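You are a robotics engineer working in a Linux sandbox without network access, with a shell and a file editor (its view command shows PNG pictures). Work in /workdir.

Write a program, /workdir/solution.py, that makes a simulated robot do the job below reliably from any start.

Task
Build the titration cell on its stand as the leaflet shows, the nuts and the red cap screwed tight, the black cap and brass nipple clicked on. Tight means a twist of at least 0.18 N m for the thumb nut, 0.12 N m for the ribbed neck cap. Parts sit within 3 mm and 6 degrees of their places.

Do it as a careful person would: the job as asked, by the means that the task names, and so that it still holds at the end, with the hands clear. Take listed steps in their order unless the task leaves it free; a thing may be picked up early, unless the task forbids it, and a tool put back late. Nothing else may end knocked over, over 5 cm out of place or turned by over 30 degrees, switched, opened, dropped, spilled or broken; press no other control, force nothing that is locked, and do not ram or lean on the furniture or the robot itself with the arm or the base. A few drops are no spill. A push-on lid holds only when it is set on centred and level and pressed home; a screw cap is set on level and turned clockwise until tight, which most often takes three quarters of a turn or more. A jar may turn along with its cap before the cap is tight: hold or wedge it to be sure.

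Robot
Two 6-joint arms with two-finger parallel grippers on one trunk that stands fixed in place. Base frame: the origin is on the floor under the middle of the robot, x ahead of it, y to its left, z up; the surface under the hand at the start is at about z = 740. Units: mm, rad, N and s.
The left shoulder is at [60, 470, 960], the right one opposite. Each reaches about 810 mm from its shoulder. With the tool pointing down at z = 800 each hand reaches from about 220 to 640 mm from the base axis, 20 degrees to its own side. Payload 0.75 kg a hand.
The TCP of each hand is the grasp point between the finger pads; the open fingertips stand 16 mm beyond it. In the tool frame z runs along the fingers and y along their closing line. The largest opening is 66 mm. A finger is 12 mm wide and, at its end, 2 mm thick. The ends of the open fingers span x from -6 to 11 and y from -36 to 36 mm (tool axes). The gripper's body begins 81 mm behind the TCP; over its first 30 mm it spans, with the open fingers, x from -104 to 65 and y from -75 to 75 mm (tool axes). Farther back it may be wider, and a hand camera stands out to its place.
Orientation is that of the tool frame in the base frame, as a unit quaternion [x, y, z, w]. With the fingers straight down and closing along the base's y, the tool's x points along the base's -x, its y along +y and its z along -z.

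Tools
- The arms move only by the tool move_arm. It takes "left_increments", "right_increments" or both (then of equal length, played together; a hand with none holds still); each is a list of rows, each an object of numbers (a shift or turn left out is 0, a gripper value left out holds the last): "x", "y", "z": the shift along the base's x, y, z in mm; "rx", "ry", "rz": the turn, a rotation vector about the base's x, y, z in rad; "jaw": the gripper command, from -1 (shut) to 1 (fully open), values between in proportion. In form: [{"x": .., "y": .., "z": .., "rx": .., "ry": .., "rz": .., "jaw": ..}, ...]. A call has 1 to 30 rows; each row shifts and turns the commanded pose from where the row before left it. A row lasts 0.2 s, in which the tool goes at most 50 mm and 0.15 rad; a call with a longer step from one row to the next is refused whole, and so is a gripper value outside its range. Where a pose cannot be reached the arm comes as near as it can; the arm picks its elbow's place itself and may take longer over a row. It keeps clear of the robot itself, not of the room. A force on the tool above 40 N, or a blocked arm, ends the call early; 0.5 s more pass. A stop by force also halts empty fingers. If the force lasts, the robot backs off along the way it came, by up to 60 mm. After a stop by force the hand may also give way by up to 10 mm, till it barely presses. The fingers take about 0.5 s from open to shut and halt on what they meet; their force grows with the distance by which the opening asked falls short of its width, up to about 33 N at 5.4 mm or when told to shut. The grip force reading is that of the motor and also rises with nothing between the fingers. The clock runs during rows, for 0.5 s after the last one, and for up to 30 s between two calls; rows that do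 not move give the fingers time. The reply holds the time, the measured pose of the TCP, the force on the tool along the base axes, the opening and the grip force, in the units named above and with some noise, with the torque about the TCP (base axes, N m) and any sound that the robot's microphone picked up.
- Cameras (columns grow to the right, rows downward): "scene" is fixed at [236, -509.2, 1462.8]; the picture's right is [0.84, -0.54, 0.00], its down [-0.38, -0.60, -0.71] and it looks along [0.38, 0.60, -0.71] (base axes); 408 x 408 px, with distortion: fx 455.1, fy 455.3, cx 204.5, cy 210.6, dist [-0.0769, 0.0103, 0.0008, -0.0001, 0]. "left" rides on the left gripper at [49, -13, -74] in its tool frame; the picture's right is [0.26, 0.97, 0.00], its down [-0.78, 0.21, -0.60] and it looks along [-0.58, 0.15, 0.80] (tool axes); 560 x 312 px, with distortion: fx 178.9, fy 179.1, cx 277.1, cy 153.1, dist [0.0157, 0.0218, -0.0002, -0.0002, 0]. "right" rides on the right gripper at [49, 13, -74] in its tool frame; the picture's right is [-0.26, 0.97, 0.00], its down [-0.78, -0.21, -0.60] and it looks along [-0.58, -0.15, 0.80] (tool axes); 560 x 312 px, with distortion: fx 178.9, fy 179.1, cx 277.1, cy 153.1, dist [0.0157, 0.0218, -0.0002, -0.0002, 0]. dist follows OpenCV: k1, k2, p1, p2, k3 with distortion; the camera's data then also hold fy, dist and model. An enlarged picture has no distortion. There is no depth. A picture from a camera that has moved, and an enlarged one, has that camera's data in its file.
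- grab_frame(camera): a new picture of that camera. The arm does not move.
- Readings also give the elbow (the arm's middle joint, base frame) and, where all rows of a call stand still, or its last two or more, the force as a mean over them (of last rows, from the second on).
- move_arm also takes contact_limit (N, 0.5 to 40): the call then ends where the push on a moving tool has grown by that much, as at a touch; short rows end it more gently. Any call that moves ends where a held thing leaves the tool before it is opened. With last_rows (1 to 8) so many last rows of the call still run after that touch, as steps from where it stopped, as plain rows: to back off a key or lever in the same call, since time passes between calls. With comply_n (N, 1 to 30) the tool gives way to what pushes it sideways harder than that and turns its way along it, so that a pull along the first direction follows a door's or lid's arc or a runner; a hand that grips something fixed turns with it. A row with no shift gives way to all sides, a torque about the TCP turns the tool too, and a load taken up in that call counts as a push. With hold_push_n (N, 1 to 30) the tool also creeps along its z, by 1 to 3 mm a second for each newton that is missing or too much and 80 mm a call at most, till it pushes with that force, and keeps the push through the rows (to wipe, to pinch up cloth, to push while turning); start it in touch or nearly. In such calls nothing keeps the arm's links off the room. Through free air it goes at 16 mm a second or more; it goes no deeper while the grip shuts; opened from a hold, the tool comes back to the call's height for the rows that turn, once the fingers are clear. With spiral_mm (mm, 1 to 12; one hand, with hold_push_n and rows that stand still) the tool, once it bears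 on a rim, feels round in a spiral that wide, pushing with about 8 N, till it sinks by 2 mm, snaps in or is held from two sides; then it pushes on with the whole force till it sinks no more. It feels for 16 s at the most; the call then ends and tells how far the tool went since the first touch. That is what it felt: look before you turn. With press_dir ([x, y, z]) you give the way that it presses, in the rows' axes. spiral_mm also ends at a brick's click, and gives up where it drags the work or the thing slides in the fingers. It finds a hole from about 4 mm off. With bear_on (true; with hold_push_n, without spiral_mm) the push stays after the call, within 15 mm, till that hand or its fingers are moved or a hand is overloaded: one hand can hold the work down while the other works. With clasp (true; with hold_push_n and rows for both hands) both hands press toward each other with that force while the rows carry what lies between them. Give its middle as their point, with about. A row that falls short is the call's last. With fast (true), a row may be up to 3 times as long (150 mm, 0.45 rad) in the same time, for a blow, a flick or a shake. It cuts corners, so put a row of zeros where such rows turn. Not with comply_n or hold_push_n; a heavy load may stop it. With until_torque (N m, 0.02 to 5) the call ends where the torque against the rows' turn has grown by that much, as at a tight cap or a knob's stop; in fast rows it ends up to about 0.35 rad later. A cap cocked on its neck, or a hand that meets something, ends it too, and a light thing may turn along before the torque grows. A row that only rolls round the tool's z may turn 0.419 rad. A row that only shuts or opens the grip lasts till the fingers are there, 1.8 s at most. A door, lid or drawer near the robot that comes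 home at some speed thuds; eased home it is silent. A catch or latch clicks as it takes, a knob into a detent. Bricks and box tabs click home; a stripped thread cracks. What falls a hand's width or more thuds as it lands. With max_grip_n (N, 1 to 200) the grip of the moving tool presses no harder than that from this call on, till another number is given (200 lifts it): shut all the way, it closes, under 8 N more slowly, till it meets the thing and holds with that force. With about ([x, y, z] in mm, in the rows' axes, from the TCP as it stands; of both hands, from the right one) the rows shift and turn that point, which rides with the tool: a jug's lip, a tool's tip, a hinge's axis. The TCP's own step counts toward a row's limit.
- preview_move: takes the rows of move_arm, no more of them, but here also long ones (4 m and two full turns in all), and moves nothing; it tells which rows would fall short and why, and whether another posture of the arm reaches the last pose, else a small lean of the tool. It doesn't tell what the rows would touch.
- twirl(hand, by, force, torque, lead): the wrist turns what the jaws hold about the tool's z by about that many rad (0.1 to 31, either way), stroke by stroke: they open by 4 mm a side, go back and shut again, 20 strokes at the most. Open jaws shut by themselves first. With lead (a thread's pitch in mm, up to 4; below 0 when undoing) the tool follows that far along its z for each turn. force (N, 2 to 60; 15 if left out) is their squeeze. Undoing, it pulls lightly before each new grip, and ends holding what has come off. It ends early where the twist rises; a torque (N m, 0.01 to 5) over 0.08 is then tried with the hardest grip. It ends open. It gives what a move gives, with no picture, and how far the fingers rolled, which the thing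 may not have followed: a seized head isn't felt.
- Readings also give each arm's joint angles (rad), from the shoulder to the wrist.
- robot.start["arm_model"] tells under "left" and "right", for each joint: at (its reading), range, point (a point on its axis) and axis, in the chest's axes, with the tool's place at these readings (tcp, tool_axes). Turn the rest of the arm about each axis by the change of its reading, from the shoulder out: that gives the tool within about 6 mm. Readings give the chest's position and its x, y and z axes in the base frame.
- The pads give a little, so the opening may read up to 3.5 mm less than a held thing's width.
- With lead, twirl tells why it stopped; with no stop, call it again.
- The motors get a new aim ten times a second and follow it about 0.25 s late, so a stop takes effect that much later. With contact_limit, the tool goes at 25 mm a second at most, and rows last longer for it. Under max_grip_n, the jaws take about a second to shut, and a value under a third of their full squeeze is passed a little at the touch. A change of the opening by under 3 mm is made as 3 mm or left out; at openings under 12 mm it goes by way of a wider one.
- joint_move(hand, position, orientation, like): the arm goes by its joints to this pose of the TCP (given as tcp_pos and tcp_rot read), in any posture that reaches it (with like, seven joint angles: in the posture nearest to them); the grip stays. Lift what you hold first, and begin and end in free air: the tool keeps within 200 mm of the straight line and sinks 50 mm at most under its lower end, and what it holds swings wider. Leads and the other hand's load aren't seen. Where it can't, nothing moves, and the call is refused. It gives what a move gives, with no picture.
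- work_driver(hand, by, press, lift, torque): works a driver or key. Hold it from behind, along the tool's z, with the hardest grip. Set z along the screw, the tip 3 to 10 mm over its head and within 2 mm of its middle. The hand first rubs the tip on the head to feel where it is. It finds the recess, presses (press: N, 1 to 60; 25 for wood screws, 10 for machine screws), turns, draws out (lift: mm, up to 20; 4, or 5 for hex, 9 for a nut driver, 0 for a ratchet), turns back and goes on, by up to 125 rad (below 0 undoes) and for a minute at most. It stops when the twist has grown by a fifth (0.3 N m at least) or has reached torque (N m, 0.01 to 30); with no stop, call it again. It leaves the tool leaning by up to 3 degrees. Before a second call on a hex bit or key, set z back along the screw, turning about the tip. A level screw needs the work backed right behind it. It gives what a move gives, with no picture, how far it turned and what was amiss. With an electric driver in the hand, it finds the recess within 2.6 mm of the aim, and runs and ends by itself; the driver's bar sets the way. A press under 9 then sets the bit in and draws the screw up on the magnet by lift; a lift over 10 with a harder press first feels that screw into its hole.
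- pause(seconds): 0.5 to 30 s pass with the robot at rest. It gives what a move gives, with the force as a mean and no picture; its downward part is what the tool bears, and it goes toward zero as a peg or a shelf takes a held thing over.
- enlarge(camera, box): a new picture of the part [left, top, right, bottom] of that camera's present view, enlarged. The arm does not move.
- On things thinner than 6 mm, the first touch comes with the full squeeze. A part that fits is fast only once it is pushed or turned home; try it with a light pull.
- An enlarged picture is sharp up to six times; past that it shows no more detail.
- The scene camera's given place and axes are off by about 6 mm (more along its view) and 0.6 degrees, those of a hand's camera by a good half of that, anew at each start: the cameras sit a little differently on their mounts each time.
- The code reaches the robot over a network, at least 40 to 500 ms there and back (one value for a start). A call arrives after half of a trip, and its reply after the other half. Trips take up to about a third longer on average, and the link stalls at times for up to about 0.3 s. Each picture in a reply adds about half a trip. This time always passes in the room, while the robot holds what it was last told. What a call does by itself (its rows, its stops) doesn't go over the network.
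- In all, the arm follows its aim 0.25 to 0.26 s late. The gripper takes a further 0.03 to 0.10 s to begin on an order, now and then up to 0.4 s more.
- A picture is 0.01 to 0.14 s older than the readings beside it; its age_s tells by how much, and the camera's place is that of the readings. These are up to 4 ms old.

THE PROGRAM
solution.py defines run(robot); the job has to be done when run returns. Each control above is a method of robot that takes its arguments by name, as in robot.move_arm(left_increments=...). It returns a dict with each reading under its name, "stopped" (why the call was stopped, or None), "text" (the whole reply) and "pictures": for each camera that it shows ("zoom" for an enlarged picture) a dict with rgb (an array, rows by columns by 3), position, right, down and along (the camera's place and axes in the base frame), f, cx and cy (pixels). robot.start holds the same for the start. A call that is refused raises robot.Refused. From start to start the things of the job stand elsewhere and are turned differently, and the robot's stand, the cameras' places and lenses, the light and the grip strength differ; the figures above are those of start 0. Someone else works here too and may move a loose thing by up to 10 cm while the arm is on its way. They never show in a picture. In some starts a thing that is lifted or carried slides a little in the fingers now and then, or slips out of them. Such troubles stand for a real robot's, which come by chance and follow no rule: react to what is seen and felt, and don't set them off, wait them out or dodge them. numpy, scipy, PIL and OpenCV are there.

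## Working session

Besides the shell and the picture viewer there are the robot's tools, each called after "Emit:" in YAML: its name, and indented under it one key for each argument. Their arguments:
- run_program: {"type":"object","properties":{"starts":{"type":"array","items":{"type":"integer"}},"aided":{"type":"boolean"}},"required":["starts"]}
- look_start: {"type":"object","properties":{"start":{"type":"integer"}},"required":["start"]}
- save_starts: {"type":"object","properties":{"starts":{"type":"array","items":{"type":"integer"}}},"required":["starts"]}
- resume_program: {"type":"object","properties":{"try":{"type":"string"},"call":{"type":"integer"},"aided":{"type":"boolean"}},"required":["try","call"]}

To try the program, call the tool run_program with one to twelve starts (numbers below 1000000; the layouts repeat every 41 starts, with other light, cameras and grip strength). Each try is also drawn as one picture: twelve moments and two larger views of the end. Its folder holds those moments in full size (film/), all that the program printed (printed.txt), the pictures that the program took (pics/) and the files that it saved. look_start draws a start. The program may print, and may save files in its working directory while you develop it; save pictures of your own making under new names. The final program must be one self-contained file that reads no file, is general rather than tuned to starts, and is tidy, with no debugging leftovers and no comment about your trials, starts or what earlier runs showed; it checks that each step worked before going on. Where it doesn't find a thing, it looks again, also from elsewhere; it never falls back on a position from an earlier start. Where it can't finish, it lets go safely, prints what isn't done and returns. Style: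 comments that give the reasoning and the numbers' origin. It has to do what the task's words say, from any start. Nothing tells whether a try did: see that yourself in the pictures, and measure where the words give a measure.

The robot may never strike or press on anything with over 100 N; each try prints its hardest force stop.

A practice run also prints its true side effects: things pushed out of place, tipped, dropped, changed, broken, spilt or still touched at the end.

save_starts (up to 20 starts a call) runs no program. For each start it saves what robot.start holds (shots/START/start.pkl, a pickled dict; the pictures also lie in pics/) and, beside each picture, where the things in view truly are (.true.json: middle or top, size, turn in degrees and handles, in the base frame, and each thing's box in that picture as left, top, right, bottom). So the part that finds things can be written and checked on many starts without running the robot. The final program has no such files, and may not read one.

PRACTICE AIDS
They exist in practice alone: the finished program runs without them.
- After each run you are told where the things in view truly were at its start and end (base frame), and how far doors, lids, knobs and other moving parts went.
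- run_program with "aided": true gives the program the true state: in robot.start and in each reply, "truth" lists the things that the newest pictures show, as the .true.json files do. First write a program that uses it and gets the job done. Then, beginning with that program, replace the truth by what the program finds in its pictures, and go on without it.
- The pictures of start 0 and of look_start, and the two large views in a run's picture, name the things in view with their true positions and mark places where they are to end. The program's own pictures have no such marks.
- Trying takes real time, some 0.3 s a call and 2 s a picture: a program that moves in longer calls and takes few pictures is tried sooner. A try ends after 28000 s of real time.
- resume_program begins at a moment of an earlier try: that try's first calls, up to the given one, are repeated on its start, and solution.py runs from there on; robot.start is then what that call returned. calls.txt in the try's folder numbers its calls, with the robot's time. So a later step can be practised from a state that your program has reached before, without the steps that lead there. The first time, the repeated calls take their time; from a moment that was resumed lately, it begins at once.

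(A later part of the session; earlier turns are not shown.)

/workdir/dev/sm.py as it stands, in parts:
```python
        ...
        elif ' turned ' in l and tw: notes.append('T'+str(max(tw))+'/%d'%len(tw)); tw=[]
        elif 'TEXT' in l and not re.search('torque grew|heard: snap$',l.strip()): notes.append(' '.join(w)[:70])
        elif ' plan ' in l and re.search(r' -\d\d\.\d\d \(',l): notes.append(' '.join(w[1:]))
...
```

```bash
cd /workdir && cat src/80_skills.py src/82_fasten.py
```

```text
# ----------------------------------------------------------------------------
# Handling: taking a part, and setting it into its seat.
# ----------------------------------------------------------------------------

class Seat:
    """Where a part belongs, on another or (with no base) on the bench, and how far
    above that it comes free. keyed: it may not be turned about the vertical."""

    def __init__(self, base, at, entry, R=np.eye(3), keyed=False):
        self.base, self.at, self.entry, self.R, self.keyed = base, np.array(at, float), entry, R, keyed

    def pose(self, spin=0.0):
        p, R = self.base.pose() if self.base else (np.zeros(3), np.eye(3))
        return p + R @ self.at, rz(bearing(R[:, 0]) + spin) @ self.R


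def on_bench(kind, place, R=np.eye(3), keyed=False):
    """A seat on the bench top, 2 mm high to leave room for the fingertips."""
    return Seat(None, [*place[:2], TABLE + 2 - (kind.skin @ R[2]).min()], 4, R, keyed)


def squared(kind, hand):
    """The same hold on a round thing, but with its y along the fingers' closing line."""
    return hand if kind.keyed else compose((np.zeros(3), rz(np.pi / 2 - bearing(hand[1][:, 1]))), hand)


class Hands(Finder):
    TILTS = np.array([0, 10, 20, 28, 35, 42, 50, 57]) * DEG
    SWINGS = np.array([0, 12, -12, 25, -25, 40, -40, 55, -55, 75, -75]) * DEG

    def ease(self, room, pose, gap, rise):
        """How good a place for the hand is: clearance up to 6 mm, less strain."""
        arm = room.arm
        low, high = arm.solve(*pose), arm.solve(*raised(pose, rise))
        if low is None or high is None:
            return -np.inf
        spare = room.left(low, gap, 6.0)
        return (spare if spare > 1 else 10 * spare - 9) - max(strain(low), strain(high))

    def grasps(self, arm, thing, grip, tilt, rise):
        """Ways to take a thing at this tilt: their ease, and the hand in the thing's axes."""
        room, pose = Room(self, arm, skip=[] if thing.kind.keyed else [thing], alone=True), thing.pose()
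        ahead, axis, ways = bearing(thing.point(*grip.at, 0) - arm.shoulder), pose[1][:, 2], []
        turns = [(ahead + swung, tilt) for swung in self.SWINGS]
        if abs(axis[2]) < 0.7:
            turns = itertools.product((bearing(axis), bearing(-axis)), {tilt, -tilt})
        floor = pose[0][2] + (thing.kind.skin @ pose[1][2]).min()
        for azimuth, slant in turns:
            R = tool(azimuth, slant)
            for place in grip.places(pose[1].T @ R):
                # The fingertips stay 1.2 mm over what the thing rests on.
                p = thing.point(*place)
                p -= R[:, 2] * max(floor + 1.2 + 5 * np.sin(tilt) - (p + R @ [3.5, 0, 16])[2], 0) / np.cos(tilt)
                ways.append((self.ease(room, (p, R), grip.width + 10, rise) - 0.5 * abs(wrap(azimuth - ahead)),
                             compose(inverse(pose), (p, R))))
        return ways

    def setting(self, arm, thing, seat, hand):
        """The best turn of a thing in its seat for a hand that holds it so, and its ease."""
        room, pose, hand = Room(self, arm, skip=[thing], alone=True), seat.pose(), squared(thing.kind, hand)
        ahead = bearing(pose[0] - arm.shoulder) - bearing(pose[1] @ hand[1][:, 1]) + np.pi / 2
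        swings = [wrap(-ahead)] if seat.keyed else self.SWINGS if seat.base else np.arange(-165, 170, 15) * DEG
        return max((self.ease(room, compose(seat.pose(ahead + swung), hand), thing.kind.grip.width + 8,
                              seat.entry + 25) - 0.5 * abs(swung), ahead + swung) for swung in swings)

    def plan(self, thing, *seats):
        """The arm, grasp and seat that suit both the taking and the setting best, if any."""
        # A wide thing, held off its middle, turns in a tilted grip more readily.
        best, slant = (-20, None), 8 if thing.kind.radius > 30 else 2
        for arm, tilt in itertools.product(self.arms, self.TILTS):
            grasps = sorted(self.grasps(arm, thing, thing.kind.grip, tilt, 30 - thing.kind.foot), key=lambda g: -g[0])
            for (ease, hand), seat in itertools.product(grasps[:None if thing.kind.keyed else 4], seats):
                if ease + 6 - slant * tilt > best[0]:
                    ease += self.setting(arm, thing, seat, hand)[0] - slant * tilt
                    best = max(best, (ease, (arm, hand, seat)), key=lambda way: way[0])
        self.log("plan", thing.name, best[0], best[1] and (best[1][0].side, round(lean(-best[1][1][1]) / DEG)))
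        return best[1]

    def steer(self, arm, goal, step=4.0, learn=0.6):
        path = arm.line(arm.pose(), goal, step)
        if path is None:
            raise Trouble("the %s hand cannot reach its goal" % arm.side)
        arm.follow(path, learn)
        return arm.pose()[0] - goal[0]

    def sink(self, arm, goal, heights, within):
        """Steps down through these heights over the goal. A joint that turns back
        crosses its friction and misses by some mm, so a hand that is not within
        so many mm sideways rises and comes down anew."""
        for _ in range(4):
            for height in heights:
                miss = self.steer(arm, raised(goal, height), 6)
                self.log("   sink %.1f" % height, miss, arm.force)
            if norm(miss[:2]) < within:
                break
            within, heights = 1.2 * within, heights[-1] + np.array([14, 7, 3, 0])

    def reach(self, arm, goal, within):
        """Sinks onto the goal; the last 3 mm go by halves, as the joints move in jerks."""
        self.sink(arm, goal, (12, 7, 3), within)
        for share in (0.35, 0, 0, 0):
            high = arm.pose()[0][2] - goal[0][2]
            if high > 0.8:
                self.steer(arm, raised(goal, share * high))

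    def see(self, camera, thing, *others):
        return self.fit(camera.shoot(thing.body().corners, 10), thing, *others)

    def expect(self, camera, thing):
        if not self.see(camera, thing):
            raise Lost("it is not where it was")

    def grasp(self, arm, thing, grip, hand):
        """Brings the fingers down round the thing and shuts them."""
        self.park(arm.other)
        rise = min(max(thing.kind.top - grip.band[0] + 25, 40), 60)
        while rise > 25 and arm.solve(*raised(compose(thing.pose(), hand), rise)) is None:
            rise -= 8
        self.go(arm, arm.solve(*raised(compose(thing.pose(), hand), rise)), jaw=grip.width + 10)
        # A light tray or rack slides a little whenever a part is taken from it.
        root = thing.supports()[-1]
        root.loosen([2, 2, 0, 0, 0, 0.02 * root.kind.keyed])
        self.expect(arm.camera, thing)
        self.steer(arm, raised(compose(thing.pose(), hand), 20), 8)
        self.expect(arm.camera, thing)
        goal = compose(thing.pose(), hand)
        self.reach(arm, goal, 2.5)
        arm.jaw(0)
        self.log("grasped", thing.name, arm.gap, grip.width, arm.pose()[0] - goal[0], arm.force)
        if not max(grip.width - 4.5, 0.5) < arm.gap < grip.width + 3:
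            arm.jaw(grip.width + 10)
            raise Lost("the fingers missed it")
        arm.held = arm.gap

    def take(self, arm, thing, hand, lift):
        self.grasp(arm, thing, thing.kind.grip, hand)
        thing.hand_to(arm, [1, 0.3, 1, 0.015, 0.03, 0.015])
        # The pads have drawn it to the middle between them, and square to them.
        local = np.r_[thing.kind.grip.at, thing.kind.grip.band[0] + 4]
        held, R = thing.p + thing.R @ local, swing(thing.R[:, 2], unit(thing.R[:, 2] * [1, 0, 1])) @ thing.R
        held[1] = np.sign(held[1]) * thing.kind.grip.wall
        thing.p, thing.R = inverse(squared(thing.kind, inverse((held - R @ local, R))))
        self.steer(arm, raised(arm.pose(), lift), 6, learn=0.3)
        self.log("lifted", arm.gap, arm.force)

    def hand_for(self, thing, seat, spin, height):
        """The hand's pose that has the held thing so high over its seat."""
        return compose(raised(seat.pose(spin), height), inverse((thing.p, thing.R)))

    def measure(self, arm, thing, seat, spread):
        """Fits the seat's parts and the held thing in both hands' cameras."""
        chain = seat.base.supports()
        chain[-1].loosen([0.4, 0.4, 0, 0, 0, 0.004])
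        thing.loosen(spread)
        around = np.array([thing.point(0, 0, thing.kind.foot - 8), thing.point(0, 0, min(thing.kind.top, 20))])
        seen = False
        for camera in (arm.other.camera, arm.camera):
            view = camera.shoot(around, thing.kind.radius + 20)
            placed = self.fit(view, *chain, judged=len(chain))
            # Without the seat, an error of the other arm would be laid on the thing.
            if placed or camera is arm.camera:
                self.fit(view, thing)
            seen |= placed
        return seen

    def line_up(self, arm, thing, seat):
        """Holds the thing just over its seat, measured from two sides. Returns its turn."""
        spin = self.setting(arm, thing, seat, inverse((thing.p, thing.R)))[1]
        self.park(arm.other)
        self.go(arm, arm.solve(*self.hand_for(thing, seat, spin, seat.entry + 16)))
        mouth = seat.pose()[0] + (seat.entry + thing.kind.foot + 8) * EZ
        seated = arm.bodies(arm.solve(*self.hand_for(thing, seat, spin, 0)))
        self.vantage(arm.other, mouth, [thing.body(), seat.base.body()], thing.kind.radius + 22,
                     [mouth - arm.camera.pose()[0]], seated)
        self.measure(arm, thing, seat, [2.5, 0.1, 3.5, 0.005, 0.03, 0.005])
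        return spin

    def lower(self, arm, thing, seat, spin, aside, press):
        """Feels its way down. Returns how high over its seat the thing stays."""
        def goal(height):
            p, R = self.hand_for(thing, seat, spin, height)
            return p + aside, R

        self.sink(arm, goal(seat.entry), (10, 6.5, 3.5), 2.0)
        free, height = arm.force[2], seat.entry + 3.5
        above = thing.pose()[0][2] - seat.pose()[0][2]
        while True:
            careful = above > seat.entry - 6 or above < 7
            height = min(height, above) - 2.0 if careful else max(above - 16, 4)
            miss = self.steer(arm, goal(height), learn=0)
            above = thing.pose()[0][2] - seat.pose()[0][2]
            self.log("   lower %.1f %.1f" % (height, above), miss, arm.force)
            limit = 4.0 if above > seat.entry - 2.5 else press
            if arm.force[2] - free > limit or height < above - 2 - limit or above < -4:
                return above

    def insert(self, arm, thing, seat, spin, press=5.0):
        """Lowers the thing into its seat; where it lands on the rim, it rises, is
        measured anew and is tried a little to another side."""
        for attempt in range(10):
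            # Each try is a golden angle on, and farther out, as seeds lie in a sunflower.
            aside = rz(2.4 * attempt)[:, 0] * 0.6 * max(attempt - 1, 0) ** 0.5
            above = self.lower(arm, thing, seat, spin, aside, press)
            if above < seat.entry - 2.5:
                return above
            self.steer(arm, self.hand_for(thing, seat, spin, seat.entry + 13), learn=0.3)
            self.measure(arm, thing, seat, [0.5, 0.1, 1, 0.02, 0.02, 0.005])
        raise Trouble("the %s does not go into its place" % thing.name)

    def release(self, arm, thing, seat, spin):
        arm.jaw(thing.kind.grip.width + 8)
        thing.put(seat.base, seat.at, rz(spin) @ seat.R, [0.5, 0.5, 0.5, 0.01, 0.01, 0.01])
        self.steer(arm, raised(arm.pose(), min(thing.kind.top - thing.kind.grip.band[0] + 20, 40)), 5, learn=0.3)

    def seated(self, thing, seat, cameras, within=1.5):
        """Measures a thing that was let go in its seat. True if it sits level and no
        more than so many mm too high; it is then known to bear on the seat."""
        thing.loosen([1, 1, 2, 0.04, 0.04, 0])
        if not sum(self.see(camera, thing, *seat.base.supports()[:2]) for camera in cameras):
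            raise Lost("it is not in its place")
        off = thing.p - seat.at
        self.log("SEATED", thing.name, off, lean(thing.R) / DEG)
        if norm(off[:2]) > 2.5 or off[2] > within or lean(thing.R) > 5 * DEG:
            return False
        thing.put(seat.base, thing.p * [1, 1, 0] + (seat.at[2] + (within > 1.5) * off[2]) * EZ,
                  rz(bearing(thing.R[:, 0])), [0.3, 0.3, 0.15, 0.001, 0.001, 0.005 * thing.kind.keyed])
        return True

    def lift_for(self, thing, seat):
        """Clear of the seat if it is in it, else of a pocket or hole and of low things."""
        return max(28 - thing.kind.foot, (seat.entry + 12) * (thing.parent is seat.base))

    def set_in(self, thing, seat, press=5.0):
        """Brings the thing to its seat and lets go. Returns the arm, and how high it stayed."""
        way = self.plan(thing, seat)
        if way is None:
            raise Trouble("no hand can bring the %s to its place" % thing.name)
        arm, hand, _ = way
        self.take(arm, thing, hand, self.lift_for(thing, seat))
        spin = self.line_up(arm, thing, seat)
        self.save(thing.name + " over")
        arm.snapped = False
        above = self.insert(arm, thing, seat, spin, press)
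        self.release(arm, thing, seat, spin)
        return arm, above

    def set_down(self, arm, thing, seat):
        """Stands or lays the held thing on the bench."""
        spin = self.setting(arm, thing, seat, inverse((thing.p, thing.R)))[1]
        self.go(arm, arm.solve(*self.hand_for(thing, seat, spin, 25)))
        thing.loosen([2.5, 0.1, 3.5, 0.005, 0.03, 0.005])
        self.see(arm.camera, thing)
        self.lower(arm, thing, seat, spin, np.zeros(3), 3.0)
        self.release(arm, thing, seat, spin)
        thing.put(None, thing.p - 2 * EZ, thing.R, [3, 3, 0.05, 0, 0, 0.1 * (thing.kind.keyed or lean(thing.R) > 1)])
        self.expect(arm.camera, thing)

    def shift(self, thing, *seats):
        """Brings a thing to the handiest of some seats on the bench, if a hand can."""
        way = self.plan(thing, *seats)
        if way:
            arm, hand, seat = way
            self.take(arm, thing, hand, 28 - thing.kind.foot)
            self.set_down(arm, thing, seat)
        return way is not None

    def effort(self, p, tilt):
        """For each arm, the strain of a hand at this point."""
        ways = [arm.solve(p, tool(bearing(p - arm.shoulder), tilt)) for arm in self.arms]
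        return np.array([100 if q is None else strain(q) for q in ways])

    def free_place(self, thing, ends, avoid=()):
        """A place on the bench with 45 mm of room all round, where an upright hand
        can take the thing from, or bring it to, each of some ends (point, tilt)."""
        bodies = [t.body() for t in self.things if t is not thing] + list(avoid)
        size = max(thing.kind.radius, thing.kind.top, -thing.kind.foot)
        efforts = [self.effort(*end) for end in ends]

        def worth(p):
            here = self.effort(p + 20 * EZ, 0)
            return (min(body.clearance(p[None], size + 45) for body in bodies)
                    - 2 * sum((here + effort).min() for effort in efforts) - 0.02 * norm(p - ends[0][0]))

        return max((np.array([x, y, TABLE + 5]) for x in range(290, 600, 20) for y in range(-280, 480, 20)), key=worth)


# ----------------------------------------------------------------------------
# Fastening: screwing tight and pressing home.
# ----------------------------------------------------------------------------

class Fitter(Hands):
    STROKE = 2.7      # the last joint turns to 3.05 rad either way

    def upright(self, arm, thing, seat):
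        """Readings for a hand that stands on the seat's axis, at the start of a
        stroke, with its tips 7.5 mm over the seat: clear of it, and on the
        part both before and after its way down the thread."""
        p = seat.pose()[0] + (7.5 + 16) * EZ
        q = arm.solve(p, tool(bearing(p - arm.shoulder), 0))
        return None if q is None else np.r_[q[:5], -arm.sign * self.STROKE]

    def twist(self, arm, torque):
        """Turns on in small steps. True once two readings, whose noise is 0.03 N m,
        show the torque; False if the stroke runs out first."""
        readings = [0.0]
        while arm.sign * arm.aim[5] < self.STROKE + 0.15:
            readings.append(arm.roll(arm.sign * arm.aim[5] + 0.06, 0.1)[arm.side + "_torque"][2])
            self.log("   twist", readings[-1], arm.force, arm.gap)
            if np.mean(readings[-2:]) >= torque:
                return True
        return False

    def screw(self, thing, seat, torque):
        """Turns a part that sits on the start of its thread until it is tight."""
        ways = [(arm, self.upright(arm, thing, seat)) for arm in self.arms]
        ways = [(strain(q), arm, q) for arm, q in ways if q is not None]
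        if not ways:
            raise Trouble("no hand can stand over the " + thing.name)
        _, arm, q = min(ways, key=lambda way: way[0])
        wide = thing.kind.grip.width + 9
        self.park(arm.other)
        self.go(arm, arm.solve(*raised(arm.pose(q), 36)), jaw=wide)
        thing.loosen([0.5, 0.5, 1, 0, 0, 0])
        self.see(arm.camera, thing, seat.base)
        goal = arm.pose(self.upright(arm, thing, seat))
        self.steer(arm, raised(goal, 20), 6)
        self.reach(arm, goal, 1.5)
        arm.relax()
        for stroke in range(12):
            above = thing.pose()[0][2] - seat.pose()[0][2]
            self.log("stroke", stroke, above, arm.pose()[0] - goal[0], arm.force)
            arm.jaw(0)
            # A stop comes 0.35 s late, so the last two turns go slowly: at 0.07 rad
            # to a row the cap, which firms by 1.5 N m per rad, gains 0.18 N m meanwhile.
            snug = arm.roll(self.STROKE, 0.4 if above > 2.5 else 0.07, until_torque=0.1)["stopped"]
            tight = snug and self.twist(arm, torque)
            self.log("  turned", arm.gap, arm.sign * arm.q[5], snug, tight)
            arm.jaw(wide)
            if not tight:
                arm.roll(-self.STROKE, 0.4)
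            thing.loosen([0, 0, 1.5, 0, 0, 0])
            self.see(arm.camera, thing)
            if tight:
                break
        self.steer(arm, raised(arm.pose(), 35), 6, learn=0.3)
        thing.supports()[-1].loosen([2, 2, 0, 0, 0, 0.03])
        return tight and self.seated(thing, seat, [arm.camera])

    def click(self, thing, seat, grip):
        """Presses a part home with shut fingertips on its top; pads that only hold
        it by its sides slide before it snaps. True if the snap was heard."""
        _, arm, hand = max(((ease - 8 * tilt, arm, hand) for arm in self.arms for tilt in self.TILTS[:4]
                            for ease, hand in self.grasps(arm, thing, grip, tilt, 35)), key=lambda way: way[0])
        self.park(arm.other)
        self.go(arm, arm.solve(*raised(compose(thing.pose(), hand), 30)), jaw=16)
        thing.loosen([0.5, 0.5, 0, 0, 0, 0])
        self.expect(arm.camera, thing)
        goal = compose(thing.pose(), hand)
        self.sink(arm, goal, (16, 10, 6, 2.5), 1.2)
        arm.snapped = False
        arm.jaw(0)
        self.steer(arm, goal, learn=0)
        # The task gives 6 to 30 N for a push fit; the robot stops at 40.
        for force in range(2, 50, 4):
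            stopped = arm.bear(arm.solve(*goal), force)["stopped"]
            self.log("   bear", force, arm.pose()[0] - goal[0], arm.force, arm.gap)
            if arm.snapped or stopped or arm.force[2] > 33:
                break
        arm.relax()
        arm.jaw(16)
        self.steer(arm, raised(arm.pose(), 30), 6)
        return self.seated(thing, seat, [arm.camera]) and arm.snapped
```

```bash
cd /workdir && cat src/90_job.py dev/harness.py dev/sub.py dev/sm.sh
```

```text
# ----------------------------------------------------------------------------
# The job.
# ----------------------------------------------------------------------------

class Job(Fitter):
    # --- the stand's place ---

    def workplace(self, stand):
        """Screwing needs an upright hand, which cannot reach the middle of the bench.
        Returns the nearest place for the stand where it can, and what lies in the way."""
        home, R = stand.pose()
        screws = [R @ (*at, 190) for at in (*POSTS, NECK)]
        foot = STAND.skin[STAND.skin[:, 2] < 12][::2] @ R.T
        others = [(t, t.body()) for t in self.things if t.parent is None and t is not stand]

        places = []
        for x, y in itertools.product(range(360, 540, 10), range(0, 170, 10)):
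            p = np.array([x, y, TABLE])
            cost = sum(self.effort(p + at, 0).min() for at in screws) + self.effort(p + 200 * EZ, 0.6).max()
            places.append((cost + 0.02 * norm(p - home), p))
        best = 100, None, None
        for cost, p in sorted(places, key=lambda place: place[0]):
            if cost < best[0]:
                swept = np.vstack([foot + at for at in np.linspace(home, p, 2 + int(norm(p - home) / 20))[1:]])
                near = [t for t, body in others if body.clearance(swept, 20) < 20]
                cost += sum(4 if t.name in LOOSE else np.inf for t in near)
                best = min(best, (cost, p, near), key=lambda place: place[0])
        self.log("workplace", best[0], home, best[1], [t.name for t in best[2] or ()])
        if best[1] is None:
            raise Trouble("there is no place for the stand within reach")
        return best[1:]

    def move_aside(self, thing, avoid):
        return self.shift(thing, on_bench(thing.kind, self.free_place(thing, [(thing.p + 20 * EZ, 0.5)], avoid)))

    def drag(self, stand, place):
        """Slides the stand by the wall of its ring, which is low enough not to tip it."""
        # The soft arm trails by up to 35 mm under the 14 N of the stand's friction.
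        beyond = place + 35 * unit(place - stand.p), stand.R
        _, arm, hand = max(((min(ease, self.ease(room, compose(beyond, hand), 10, 50)) - 2 * tilt, room.arm, hand)
                            for room in [Room(self, arm, self.things, alone=True) for arm in self.arms]
                            for tilt in self.TILTS for ease, hand in self.grasps(room.arm, stand, STAND.grip, tilt, 50)),
                           key=lambda way: way[0])
        self.grasp(arm, stand, STAND.grip, hand)
        (p, R), ahead = compose((place, stand.R), hand), np.zeros(3)
        for _ in range(6):
            short = -(self.steer(arm, (p + ahead, R), 8, learn=0) + ahead) * [1, 1, 0]
            self.log("   drag", short, ahead, arm.force)
            ahead += 0.9 * short
            if norm(short) < 3 or norm(ahead) > 35:
                break
        arm.relax()
        arm.jaw(STAND.grip.width + 10)
        stand.put(None, np.r_[(arm.pose()[0] - stand.R @ hand[0])[:2], TABLE], stand.R, [5, 5, 0.05, 0, 0, 0.1])
        self.steer(arm, raised(arm.pose(), 50), 8)
        self.confirm(stand)
        self.log("dragged", stand.p - place, bearing(stand.R[:, 0]) / DEG)
        return norm(stand.p - place) < 10

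    def pull_near(self, stand):
        place, in_the_way = self.workplace(stand)
        track = [Body(STAND.solids, p, stand.R) for p in np.linspace(stand.p, place, 4)]
        for thing in in_the_way:
            self.persist(thing, None, lambda: self.move_aside(thing, track))
        if norm(stand.p - place) > 10:
            self.persist(stand, None, lambda: self.drag(stand, place))

    # --- when something is amiss ---

    def confirm(self, thing):
        """Looks at a thing on the bench from above, and seeks it if it has gone."""
        views = self.overlook(thing.point(0, 0, thing.kind.top / 2), thing.kind.radius + 15, tilt=0.45, distance=300)
        if not sum(self.fit(view, *[t for t in self.family(thing) if t in self.things]) for view in views):
            self.find(thing)

    def recover(self, thing, seat):
        """Finds a thing again that has slipped from the fingers or has been moved."""
        if thing.parent in self.arms:
            arm = thing.parent
            thing.put(None, *thing.pose(), np.zeros(6))
            self.things.remove(thing)
            self.save("lost")
        elif thing.parent:
            self.confirm(thing.supports()[-1])
            return
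        self.find(thing)

    def persist(self, thing, seat, step):
        """Does a step until it tells that it has worked."""
        for _ in range(5):
            try:
                if step():
                    return
                self.log("AGAIN", thing.name)
            except Lost as lost:
                self.log("LOST", thing.name, lost)
                self.recover(thing, seat)
        raise Trouble("the %s would not stay in its place" % thing.name)

    # --- the kinds of step ---

    def place(self, thing, seat):
        arm, _ = self.set_in(thing, seat)
        return self.seated(thing, seat, [arm.other.camera, arm.camera])

    def screw_on(self, thing, seat, torque):
        arm, above = self.set_in(thing, seat)
        thing.p[2] += above
        return self.seated(thing, seat, [arm.other.camera, arm.camera], seat.entry - 2.5) and self.screw(thing, seat, torque)

    def click_on(self, thing, seat, grip):
        arm, above = self.set_in(thing, seat, 3.0)
        thing.p[2] += max(above, 0)
        if not self.seated(thing, seat, [arm.other.camera, arm.camera], 1.5 if arm.snapped else 4):
            return False
        return arm.snapped or any(self.click(thing, seat, grip) for _ in range(3))

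    def lay_in(self, bar, seat):
        """The stir bar stands in the tray but is to lie in the cup, along the line of
        the posts. It is laid on the bench, taken again from above, and let go as deep
        in the cup as the fingers can reach."""
        if lean(bar.pose()[1]) < 1:
            place = self.free_place(bar, [(bar.point(0, 0, 20), 0.3), (seat.pose()[0] + 70 * EZ, 0)])
            if not self.shift(bar, on_bench(bar.kind, place, ry(np.pi / 2))):
                raise Trouble("no hand can lay the stir bar down")
        along = bearing(seat.base.pose()[1].T @ self.named["stand"].R[:, 0])
        turns = [rz(along + end) @ ry(side * np.pi / 2) for end in (0, np.pi) for side in (1, -1)]
        for height in (36, 44, 56, 72):
            way = self.plan(bar, *[Seat(seat.base, seat.at + height * EZ - R[:, 2] * bar.kind.top / 2,
                                        seat.entry + 4 - height, R, keyed=True) for R in turns])
            if way:
                break
        else:
            raise Trouble("no hand can reach into the cup")
        arm, hand, over = way
        self.take(arm, bar, hand, 28)
        spin = self.line_up(arm, bar, over)
        self.sink(arm, self.hand_for(bar, over, spin, 0), (over.entry, 20, 10, 4, 0), 1.0)
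        self.log("bar at", height, seat.base.body().local(bar.point(0, 0, 12.5)), arm.force)
        arm.jaw(bar.kind.grip.width + 4)
        bar.put(seat.base, over.at - height * EZ, over.R, [5, 5, 0.05, 0, 0, 0.2])
        self.steer(arm, raised(arm.pose(), over.entry + 10), 6)
        for view in self.overlook(seat.base.point(0, 0, 20), 30, arm, distance=230):
            self.fit(view, bar, seat.base)
        self.log("SEATED bar", seat.base.body().local(bar.point(0, 0, 12.5)), wrap(2 * (bearing(bar.R[:, 2]) - along)) / 2 / DEG)
        return True

    def steps(self):
        """The leaflet's steps 2 to 11: what to do with which part, its seat, and more.
        The entries are the lengths by which two parts overlap."""
        t = self.named
        stand, cup, head = t["stand"], t["cup"], t["head"]
        ordinals = ("first", "second", "third")
        for ordinal, at in zip(ordinals, POSTS):
            yield self.place, ordinal + " spacer", Seat(stand, (*at, 40), 107)
        yield self.place, "cup", Seat(stand, (0, 0, 40), 12)
        # The bar goes in before the gasket narrows the cup's mouth.
        yield self.lay_in, "stir bar", Seat(cup, (0, 0, 7.5), 68)
        yield self.place, "gasket", Seat(cup, (0, 0, 75), 6.2)
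        yield self.place, "head", Seat(stand, (0, 0, 119.6), 27.4, keyed=True)
        # Half as much again as the task asks, for the torque reading's errors.
        for ordinal, at in zip(ordinals, POSTS):
            yield self.screw_on, ordinal + " nut", Seat(stand, (*at, 133.6), 13.4), 0.3
        yield self.place, "septum", Seat(head, (*NECK, 28), 9.6)
        yield self.screw_on, "red cap", Seat(head, (*NECK, 17), 16), 0.22
        # The far ports come first, so that the hand need not reach over tall parts.
        ports = {"generator": "blue", "indicator": "yellow", "gas inlet": "green"}
        for ordinal, colour in zip(ordinals, ports.values()):
            yield self.place, ordinal + " sleeve", Seat(head, (*PORTS[colour], 14), 12.5)
        for ordinal, name in zip(ordinals, ports):
            yield self.place, name, Seat(t[ordinal + " sleeve"], (0, 0, 8.5), -t[name].kind.foot)
        yield self.click_on, "nipple", Seat(t["gas inlet"], (0, 0, 19.7), 8), Grip((12.7, 25), 5.8)
        yield self.click_on, "black cap", Seat(t["indicator"], (0, 0, 23.8), 8), Grip((17, 21), 6)
        yield self.place, "bead tube", Seat(t["generator"], (0, 0, 27), 11)
        yield self.place, "stopper", Seat(t["bead tube"], (0, 0, 47.3), 10)

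    def work(self):
        if not self.done:
            self.survey()
            self.done.append("survey")
            self.save("survey")
        if "stand" not in self.done:
            self.pull_near(self.named["stand"])
            self.done.append("stand")
            self.save("stand")
        for do, name, seat, *more in self.steps():
            if name not in self.done:
                self.persist(self.named[name], seat, lambda: do(self.named[name], seat, *more))
                self.done.append(name)
                self.save(name)
        for arm in self.arms:
            self.park(arm)
import sys,pickle,os,time
sys.path.insert(0,'/workdir/dev')
import core
from core import *
from kin import Log,truth
np.set_printoptions(precision=1,suppress=True,linewidth=200)
def fmt(a): return '%.2f'%a if isinstance(a,(float,np.floating)) else str(a)
def overlay(view,fit,label):
    sc=1.25; im=cv2.resize(view.image.clip(0,255).astype(np.uint8),None,fx=sc,fy=sc,interpolation=cv2.INTER_CUBIC)
    for (P,T),col in zip(fit.outlines(fit.twist),[(255,0,255)]+[(0,255,0)]*30):
        for u in view.project(P): cv2.circle(im,tuple(np.round(((u+.5)*sc-.5)*16).astype(int)),12,col,-1,cv2.LINE_AA,4)
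    cv2.putText(im,label,(3,im.shape[0]-6),0,.5,(255,255,0),1,cv2.LINE_AA); return im
class Dev:
    nfit=0
    def log(s,*a):
        with open('log.txt','a') as f: print('%d'%s.robot.n,*map(fmt,a),file=f)
    def save(s,name):
        r=s.robot; objs=[s,s.scene,*s.arms,*[a.camera for a in s.arms]]
        for o in objs: o.robot=None
        pickle.dump(s,open('state_%s.pkl'%name,'wb'))
        for o in objs: o.robot=r
        s.log('SAVED',name,'call',r.n)
def restore(path,robot,n=0):
    s=pickle.load(open(path,'rb')); r=Log(robot); r.n=n
    for o in [s,s.scene,*s.arms,*[a.camera for a in s.arms]]: o.robot=r
    for a in s.arms:
        if a.side+'_tcp_pos' in robot.start: a.note(robot.start)
    return s
_run=Fit.run
def run(f,*a,**k):
    t=time.time(); _run(f,*a,**k); r=f.view.camera.robot; Dev.nfit+=1; os.makedirs('fits',exist_ok=True)
    label='%d.%d %s %s %s %s'%(r.n,Dev.nfit,f.view.camera.name,f.things[0].name,' '.join('%.2f'%x for x in f.support[:4]),f.count[:4])
    cv2.imwrite('fits/%04d_%03d.jpg'%(r.n,Dev.nfit),overlay(f.view,f,label)[...,::-1])
    with open('log.txt','a') as o: print(label,'d',f.twist[:3],f.twist[3:6]/DEG,'%.2fs'%(time.time()-t),file=o)
    return f
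Fit.run=run

_call=Arm.call
def call(a,name,**k):
    r=_call(a,name,**k)
    if a.aim is not None and not r['stopped']:
        with open('loads.txt','a') as f: print(a.sign,*a.aim.round(5),*a.q.round(5),*r[a.side+'_ft_force'],*r[a.side+'_torque'],file=f)
    for l in r['text'].split('\n'):
        if not l.startswith(('left_','right_','chest','time_s','left joints','right joints')):
            with open('log.txt','a') as f: print(a.robot.n,'TEXT',l,file=f)
    return r
Arm.call=call
def sub(p,*pairs):
    p='/workdir/'+p; s=open(p).read()
    for a,b in pairs:
        assert s.count(a)==1,(p,a,s.count(a)); s=s.replace(a,b)
    open(p,'w').write(s)
#!/bin/bash
# short summary of a run's log
grep -E "SEATED|AGAIN|LOST|FAILED|Trouble|Error|SAVED [a-z_]* call|plan|dragged|stopped|snap" $1/log.txt | grep -v _over | cut -c1-120
```

```bash
cd /workdir && sed -i "s/elif 'TEXT' in l and not re.search('torque grew|heard: snap\$',l.strip())/elif 'TEXT' in l and not re.search('torque grew|heard: snap\$|stops so far',l.strip())/" dev/sm.py && python3 dev/sm.py 043 | cut -c1-900; awk '/SAVED nipple call/{f=1} f' runs/043_start9/log.txt | grep -v "stops so far" | head -90 | cut -c1-170
```

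```text
043_start2 stir_bar@295(68) plan stir bar -10.37 ('left', 90); bar [2.1 0.1 7.5] 0.21 | first_nut@449(90) T0.38/4 | second_nut@536(87) T0.39/2 | red_cap@631(62) T0.37/3 | failed@664(0) 664 FAILED
043_start3 stir_bar@266(58) plan stir bar -11.49 ('left', 90); bar [ 0.3 -1.8  7.5] 2.18 | gasket@324(58) | first_nut@459(99) T0.37/6 | second_nut@549(90) T0.34/6 | red_cap@642(61) T0.42/2 | first_sleeve@734(92) | second_sleeve@770(36) plan second sleeve -12.48 ('right', 57) | failed@1482(520) 1068 AGAIN black cap; 1164 AGAIN black cap; 1256 AGAIN black cap; 1357 TEXT stopped in row 1 (left hand): the force on the tool passed i; 1362 AGAIN black cap; 1482 AGAIN black cap; 1482 FAILED
043_start5 stir_bar@270(60) plan stir bar -10.34 ('left', 90); bar [ 2.  -3.8  7.5] 0.89 | first_nut@435(88) T0.37/5 | second_nut@528(93) T0.36/4 | septum@577(49) 533 LOST septum it is not where it was | red_cap@638(61) T0.31/3 | first_sleeve@720(82) | second_sleeve@817(97)
043_start6 stand@110(35) 91 AGAIN stand | failed@259(32) 240 LOST stir bar the fingers missed it; 245 LOST stir bar it is not where it was; 249 LOST stir bar it is not where it was; 253 LOST stir bar it is not where it was; 257 LOST stir bar it is not where it was; 259 FAILED
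043_start7 stand@160(89) 88 AGAIN stand; 104 AGAIN stand; 122 AGAIN stand; 142 AGAIN stand | stir_bar@333(63) plan stir bar -12.42 ('right', 80); bar [-3.1  1.5  7.5] -0.81 | gasket@403(70) | first_nut@528(93) T0.33/8 | second_nut@618(90) T0.32/6 | red_cap@730(65) T0.27/6
043_start8 stir_bar@309(70) plan stir bar -19.02 ('right', 62); bar [0.  0.  7.5] -0.00 | first_nut@467(91) T0.35/6 | second_nut@564(97) T0.32/4 | red_cap@662(66) T0.40/3 | second_sleeve@729(34) plan second sleeve -19.04 ('right', 42)
043_start9 stand@103(34) 86 AGAIN stand | stir_bar@277(61) plan stir bar -10.49 ('left', 90); bar [-0.7  2.5  7.5] -0.46 | gasket@341(64) 307 AGAIN gasket | first_nut@467(94) T0.37/8 | second_nut@574(107) T0.36/5 | red_cap@664(61) T0.31/5 | failed@1455(523) 1031 AGAIN black cap; 1142 AGAIN black cap; 1238 AGAIN black cap; 1350 AGAIN black cap; 1455 AGAIN black cap; 1455 FAILED
043_start10 failed@266(40) plan stir bar -13.73 ('left', 90); 266 FAILED
043_start11 stir_bar@262(63) plan stir bar -10.46 ('left', 90); bar [ 3.2 -2.2  7.5] -0.22 | first_nut@420(92) T0.33/6 | second_nut@518(98) T0.38/7 | red_cap@605(59) T0.29/2
043_start12 stand@144(72) 91 AGAIN stand; 107 AGAIN stand; 125 AGAIN stand | stir_bar@311(56) plan stir bar -12.35 ('right', 80); bar [-0.2 -1.2  7.5] -2.37 | first_nut@488(100) 392 LOST first nut it is not where it was; T0.36/5 | second_nut@582(94) T0.35/7 | red_cap@681(68) T0.26/2
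932 SAVED nipple call 932
932 plan black cap 7.95 ('left', 10)
935.242 left black cap 0.63 [190] d [-0.4 -0.2  0.3] [-0. -0.  0.] 0.07s
937.243 left black cap 0.64 [190] d [-0.1 -0.4  0.1] [ 0.  -0.1  0. ] 0.07s
938    sink 12.0 [0.4 0.9 0.5] [ 1.2 -0.9  1.3]
939    sink 7.0 [0.4 0.3 0.6] [ 1.3 -0.5  0.8]
940    sink 3.0 [-0.6 -0.3  0.2] [-7.   1.7  0.5]
943 grasped black cap 14.80 15.90 [ 2.7 -0.7  0.1] [-6.   1.1  1.4]
944 lifted 14.80 [-1.2  0.7 -2.9]
948.244 right indicator 0.67 0.00 0.51 0.76 [74  0  2  3] d [-0.5  0.   0.6] [ 0.1  0.  -0. ] 0.32s
948.245 right black cap 0.70 [59] d [ 1.1 -1.  -0.2] [-0.4  0.1 -0. ] 0.07s
949.246 left indicator 0.71 0.77 0.75 0.75 [ 79  37 117  22] d [ 0.1 -0.   0. ] [-0.  -0.  -0.1] 0.39s
949.247 left black cap 0.69 [95] d [-0.1 -0.2  0. ] [ 0.2 -0.2  0. ] 0.07s
949 SAVED black_cap_over call 949
950    sink 10.0 [-1.3 -0.1 -2.1] [ 1.8 -1.8  2.3]
951    sink 6.5 [-0.5  0.6 -2.8] [-5.7  5.7 -2. ]
952    sink 3.5 [0.5 0.6 1.8] [ 5.7 -6.9  1.1]
953    lower 9.5 11.2 [-0.1  0.6  1.7] [-0.3  0.5  1.3]
954    lower 7.5 8.9 [ 0.5 -0.1  1.4] [-2.3  3.  -0.1]
955    lower 5.5 4.7 [ 0.4 -0.2 -0.8] [-2.   5.  -1.6]
956    lower 2.7 4.0 [ 0.1 -1.6  1.3] [ 4.7 -6.5  0.5]
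957    lower 0.7 2.0 [ 0.4 -1.4  1.2] [ 5.5 -8.1  0.5]
958    lower -1.3 1.8 [ 0.4 -1.2  3.1] [ 4.2 -6.1  1.1]
959    lower -3.3 2.2 [ 0.8 -1.4  5.5] [ 4.7 -6.2  0.5]
962.248 right black cap 0.68 0.70 0.00 [115  50   0] d [ 0.   0.1 -0.8] [-0.1 -0.1  0. ] 0.29s
963.249 left black cap 0.70 0.71 0.75 [175  79  49] d [ 0.4 -0.2  0.7] [0.1 0.  0. ] 0.25s
963 SEATED black cap [-0.2 -0.2  1.5] 0.05
966.250 left black cap 0.68 [178] d [-0.2  0.   0.2] [ 0. -0.  0.] 0.10s
967    sink 16.0 [ 0.4 -1.3  3.2] [ 6.2 -8.3  1.6]
968    sink 10.0 [-0.2 -0.4  1.4] [ 6.4 -7.1  1.6]
969    sink 6.0 [1.5 0.7 1.6] [ 0.4 -1.5  1.6]
970    sink 2.5 [ 1.4  1.2 -0.4] [ 1.7 -1.9  1.9]
971    sink 16.5 [-0.2  0.  -1. ] [-4.6  6.8 -1.3]
972    sink 9.5 [-0.6 -1.1  1. ] [ 5.8 -7.8  1.2]
973    sink 5.5 [-1.1 -1.1  0. ] [ 5.4 -7.9  1.4]
974    sink 2.5 [-0.8 -1.3  1.5] [ 6.1 -7.9  1.3]
975    sink 16.5 [0.2 0.1 1.8] [-2.5  1.4 -2.7]
976    sink 9.5 [0.3 0.3 2.5] [ 4.8 -7.7  0.9]
977    sink 5.5 [ 0.5  0.7 -0.4] [ 1.1 -0.7  2.4]
978    sink 2.5 [ 0.   0.2 -0.3] [ 0.5 -0.7  1.4]
981 TEXT heard: snap
981    bear 2 [-0.4 -0.3  0.9] [ 4.2 -6.8  0.3] 0.00
985.251 left black cap 0.67 0.70 0.75 [173  82  49] d [ 0.1 -0.5  0.7] [-0. -0. -0.] 0.22s
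985 SEATED black cap [-0.4 -0.2  2. ] 0.01
987.252 left black cap 0.69 [173] d [ 0.  -0.  -0.1] [-0. -0. -0.] 0.10s
988    sink 16.0 [-0.5 -1.6  0.8] [ 5.5 -7.4  1.3]
989    sink 10.0 [ 0.1  1.1 -2.6] [ 5.4 -7.4  1.6]
990    sink 6.0 [0.1 1.2 1.4] [-0.3  1.   0.7]
991    sink 2.5 [ 0.5  0.6 -0.3] [ 1.6 -1.6  2.5]
994    bear 2 [-0.5  0.9  0.1] [ 2.3 -3.3  1.4] 0.00
995    bear 6 [-1.   1.3 -0.3] [ 6.1 -6.8  5.4] 0.00
996    bear 10 [-1.3  1.3 -0.3] [ 2.7 -3.6  5.4] 0.00
997    bear 14 [-2.1  1.5 -0.1] [-0.2  1.9  4.5] 0.00
998    bear 18 [-2.8  2.6 -0.4] [0.  0.4 9.3] 0.00
999    bear 22 [-3.   2.7 -0.6] [ 1.1 -0.5 14.3] 0.00
1000    bear 26 [-3.1  2.7 -0.7] [ 4.9 -4.4 19.2] 0.00
1001    bear 30 [-3.6  3.  -0.5] [ 1.9  0.4 19.4] 0.00
1002    bear 34 [-3.9  3.3 -0.5] [ 1.2  1.1 20.6] 0.00
1003    bear 38 [-4.2  4.  -0.8] [ 2.   0.2 23. ] 0.00
1004    bear 42 [-4.7  4.4 -0.8] [-0.7  3.8 25.9] 0.00
1005    bear 46 [-4.7  4.4 -0.9] [ 4.3 -0.8 31.2] 0.00
1009.253 left black cap 0.68 0.64 0.72 [178  79  40] d [-1.2  0.6  0.2] [ 0.  -0.1 -0. ] 0.22s
1009 SEATED black cap [0.1 0.3 2.1] 0.21
1011.254 left black cap 0.67 [175] d [-0.2  0.   0.1] [0. 0. 0.] 0.12s
1012    sink 16.0 [ 0.3  0.5 -2.2] [ 3.9 -5.5  0.1]
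1013    sink 10.0 [-0.2 -0.6 -0.4] [ 6.3 -7.   1.2]
1014    sink 6.0 [-0.3 -0.8  0.5] [ 5.  -7.4  1.3]
1015    sink 2.5 [-0.3 -0.5 -0.2] [ 5.9 -7.1  1. ]
1018    bear 2 [-0.4  0.5  0. ] [-3.5  5.5  0.3] 0.00
1019    bear 6 [-0.3  0.4 -0. ] [-3.9  5.2  4.4] 0.00
1020    bear 10 [-0.8  0.5 -0.2] [-1.8  3.9  8.8] 0.00
1021    bear 14 [-1.   0.9 -0.5] [ 1.5 -0.1 14. ] 0.00
1022    bear 18 [-0.9  0.8 -0.7] [ 4.4 -4.2 21.5] 0.00
1023    bear 22 [-1.3  0.8 -0.7] [ 1.2  1.1 21.7] 0.00
1024    bear 26 [-2.   1.4 -0.9] [ 0.1  1.  24.3] 0.00
1025    bear 30 [-2.7  1.8 -1.1] [-1.9  5.2 23.1] 0.00
1026    bear 34 [-2.8  2.  -1.3] [ 2.6 -0.3 31.4] 0.00
1027    bear 38 [-2.8  2.1 -1.3] [ 4.2 -3.1 38.6] 0.00
1031.255 left black cap 0.69 0.62 0.73 [178  83  47] d [-0.3 -0.2  0. ] [ 0.   0.1 -0. ] 0.21s
1031 SEATED black cap [0.  0.3 2.1] 0.19
1031 AGAIN black cap
1031 plan black cap 10.23 ('left', 10)
1033.256 left black cap 0.68 [173] d [-0.1  0.1 -0. ] [ 0. -0.  0.] 0.09s
1035.257 left black cap 0.71 [179] d [-0.2  0.1 -0.3] [-0.1 -0.  -0. ] 0.10s
1036    sink 12.0 [ 0.5 -0.5 -0.7] [ 7.  -8.4  1. ]
1037    sink 7.0 [ 0.3  0.7 -3.1] [-1.8  2.3  0.8]
1038    sink 3.0 [ 0.5 -0.1  0.3] [-4.2  5.3 -0.9]
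1043 grasped black cap 14.80 15.90 [0.1 0.4 0.2] [-4.5  5.8  0. ]
1044 lifted 14.80 [-1.4  1.4 -2.5]
1048.258 right indicator 0.26 0.00 0.00 0.00 [72  0  0  0] d [-0.5 -0.2 -0.3] [-0.  0. -0.] 0.24s
```

```bash
cd /workdir && ls runs/043_start9 | head -80 | tr '\n' ' '; echo; for d in runs/043*; do echo $d; grep -E "SEATED (black|nipple|bead|stopper|indic|gas in|gener)|heard" $d/log.txt | head -12 | cut -c1-60 | tr '\n' '|'; echo; done
```

```text
calls.txt film film.png fits loads.txt log.pkl log.txt pics printed.txt solution.py state_black_cap_over.pkl state_cup.pkl state_cup_over.pkl state_failed.pkl state_first_nut.pkl state_first_nut_over.pkl state_first_sleeve.pkl state_first_sleeve_over.pkl state_first_spacer.pkl state_first_spacer_over.pkl state_gas_inlet.pkl state_gas_inlet_over.pkl state_gasket.pkl state_gasket_over.pkl state_generator.pkl state_generator_over.pkl state_head.pkl state_head_over.pkl state_indicator.pkl state_indicator_over.pkl state_nipple.pkl state_nipple_over.pkl state_red_cap.pkl state_red_cap_over.pkl state_second_nut.pkl state_second_nut_over.pkl state_second_sleeve.pkl state_second_sleeve_over.pkl state_second_spacer.pkl state_second_spacer_over.pkl state_septum.pkl state_septum_over.pkl state_stand.pkl state_stir_bar.pkl state_survey.pkl state_third_sleeve.pkl state_third_sleeve_over.pkl 
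runs/043_start10

runs/043_start11
773 SEATED generator [0.1 0.6 0.4] 0.27|814 SEATED indicator [-0.8 -0.2  0.3] 0.78|852 SEATED gas inlet [0.6 0.2 0.4] 0.46|882 SEATED nipple [ 0.  -0.3  1.7] 0.30|902 TEXT heard: snap|906 SEATED nipple [ 0.3 -0.1  0.3] 0.19|936 SEATED black cap [-0.2 -0.1  1.8] 0.21|944 TEXT heard: snap|950 SEATED black cap [-1.2  2.   1. ] 0.37|981 SEATED bead tube [ 0.3 -0.1  0.9] 0.35|1016 SEATED stopper [-0.3 -0.1  0.2] 2.84|
runs/043_start12
816 SEATED generator [0.6 0.4 0.4] 0.35|852 SEATED indicator [-0.2  0.6  0.4] 0.54|886 SEATED gas inlet [ 0.2 -0.2  0.4] 0.32|916 SEATED nipple [-0.5  0.5  1.8] 0.28|932 TEXT heard: snap|936 SEATED nipple [-0.2 -0.   0. ] 0.87|963 SEATED black cap [-0.4 -0.2  1.4] 0.02|982 TEXT heard: snap|986 SEATED black cap [-0.1  0.2  0.1] 0.22|1018 SEATED bead tube [ 0.5 -0.2  0.8] 0.41|1051 SEATED stopper [-0.2  0.2 -0.2] 1.70|
runs/043_start2

runs/043_start3
841 SEATED generator [0.1 0.4 0.4] 0.11|880 SEATED indicator [0.5 0.1 0.5] 0.58|913 SEATED gas inlet [-0.1 -0.6  0.4] 0.18|943 SEATED nipple [-0.1  0.1  1.4] 0.40|958 TEXT heard: snap|962 SEATED nipple [0.1 0.1 0.1] 0.19|1008 SEATED black cap [0.1 0.3 1.5] 0.14|1018 TEXT heard: snap|1022 SEATED black cap [0.5 0.8 1.6] 2.30|1046 SEATED black cap [0.9 1.2 1.5] 2.19|1068 SEATED black cap [0.5 1.  1.6] 2.37|1093 SEATED black cap [-0.1  0.1  0.5] 0.21|
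runs/043_start5
897 SEATED generator [0.4 0.5 0.3] 0.33|931 SEATED indicator [-0.7  0.6  0.2] 0.23|967 SEATED gas inlet [ 0.5 -0.   0.4] 0.16|997 SEATED nipple [-0.2 -0.6  1.4] 0.36|1012 TEXT heard: snap|1016 SEATED nipple [ 0.  -0.2  0. ] 0.58|1044 SEATED black cap [-0.1  0.1  1.6] 0.15|1054 TEXT heard: snap|1058 SEATED black cap [-0.2  0.1  1.4] 0.18|1088 SEATED bead tube [0.3 0.5 0.8] 0.02|1122 SEATED stopper [-0.5  0.1 -0.1] 1.29|
runs/043_start6

runs/043_start7
866 SEATED generator [0.5 0.  0.4] 0.19|903 SEATED indicator [ 0.5 -0.1  0.3] 0.34|940 SEATED gas inlet [-0.1 -0.5  0.6] 0.48|978 SEATED nipple [0.2 0.2 1.7] 0.16|993 TEXT heard: snap|997 SEATED nipple [-0.1  0.2  0.7] 0.19|1027 SEATED black cap [-0.1  0.6  1.5] 0.14|1043 TEXT heard: snap|1047 SEATED black cap [0.3 0.1 0.3] 0.17|1078 SEATED bead tube [-0.   0.3  0.8] 0.19|1109 SEATED stopper [-0.3 -0.4 -0.1] 2.59|
runs/043_start8
813 SEATED generator [-0.4  0.4  0.4] 0.33|846 SEATED indicator [-0.7  0.1  0.6] 0.21|887 SEATED gas inlet [ 0.2 -0.2  0.6] 0.32|915 SEATED nipple [ 0.1 -0.2  1.7] 0.35|934 TEXT heard: snap|938 SEATED nipple [-0.3  0.5  0.3] 0.13|965 TEXT heard: snap|969 SEATED black cap [-0.2 -0.4  0.6] 0.16|999 SEATED bead tube [-0.2 -1.   1.1] 0.29|1031 SEATED stopper [-0.6 -0.2 -0.1] 1.60|
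runs/043_start9
804 SEATED generator [ 0.7 -0.3  0.3] 0.39|843 SEATED indicator [ 0.6 -0.   0.5] 0.64|883 SEATED gas inlet [ 0.2 -0.5  0.5] 0.06|914 SEATED nipple [-0.  -0.1  1.8] 0.25|928 TEXT heard: snap|932 SEATED nipple [-0.1 -0.   0.2] 0.20|963 SEATED black cap [-0.2 -0.2  1.5] 0.05|981 TEXT heard: snap|985 SEATED black cap [-0.4 -0.2  2. ] 0.01|1009 SEATED black cap [0.1 0.3 2.1] 0.21|1031 SEATED black cap [0.  0.3 2.1] 0.19|1062 SEATED black cap [-0.3 -0.4  1.4] 0.16|
```

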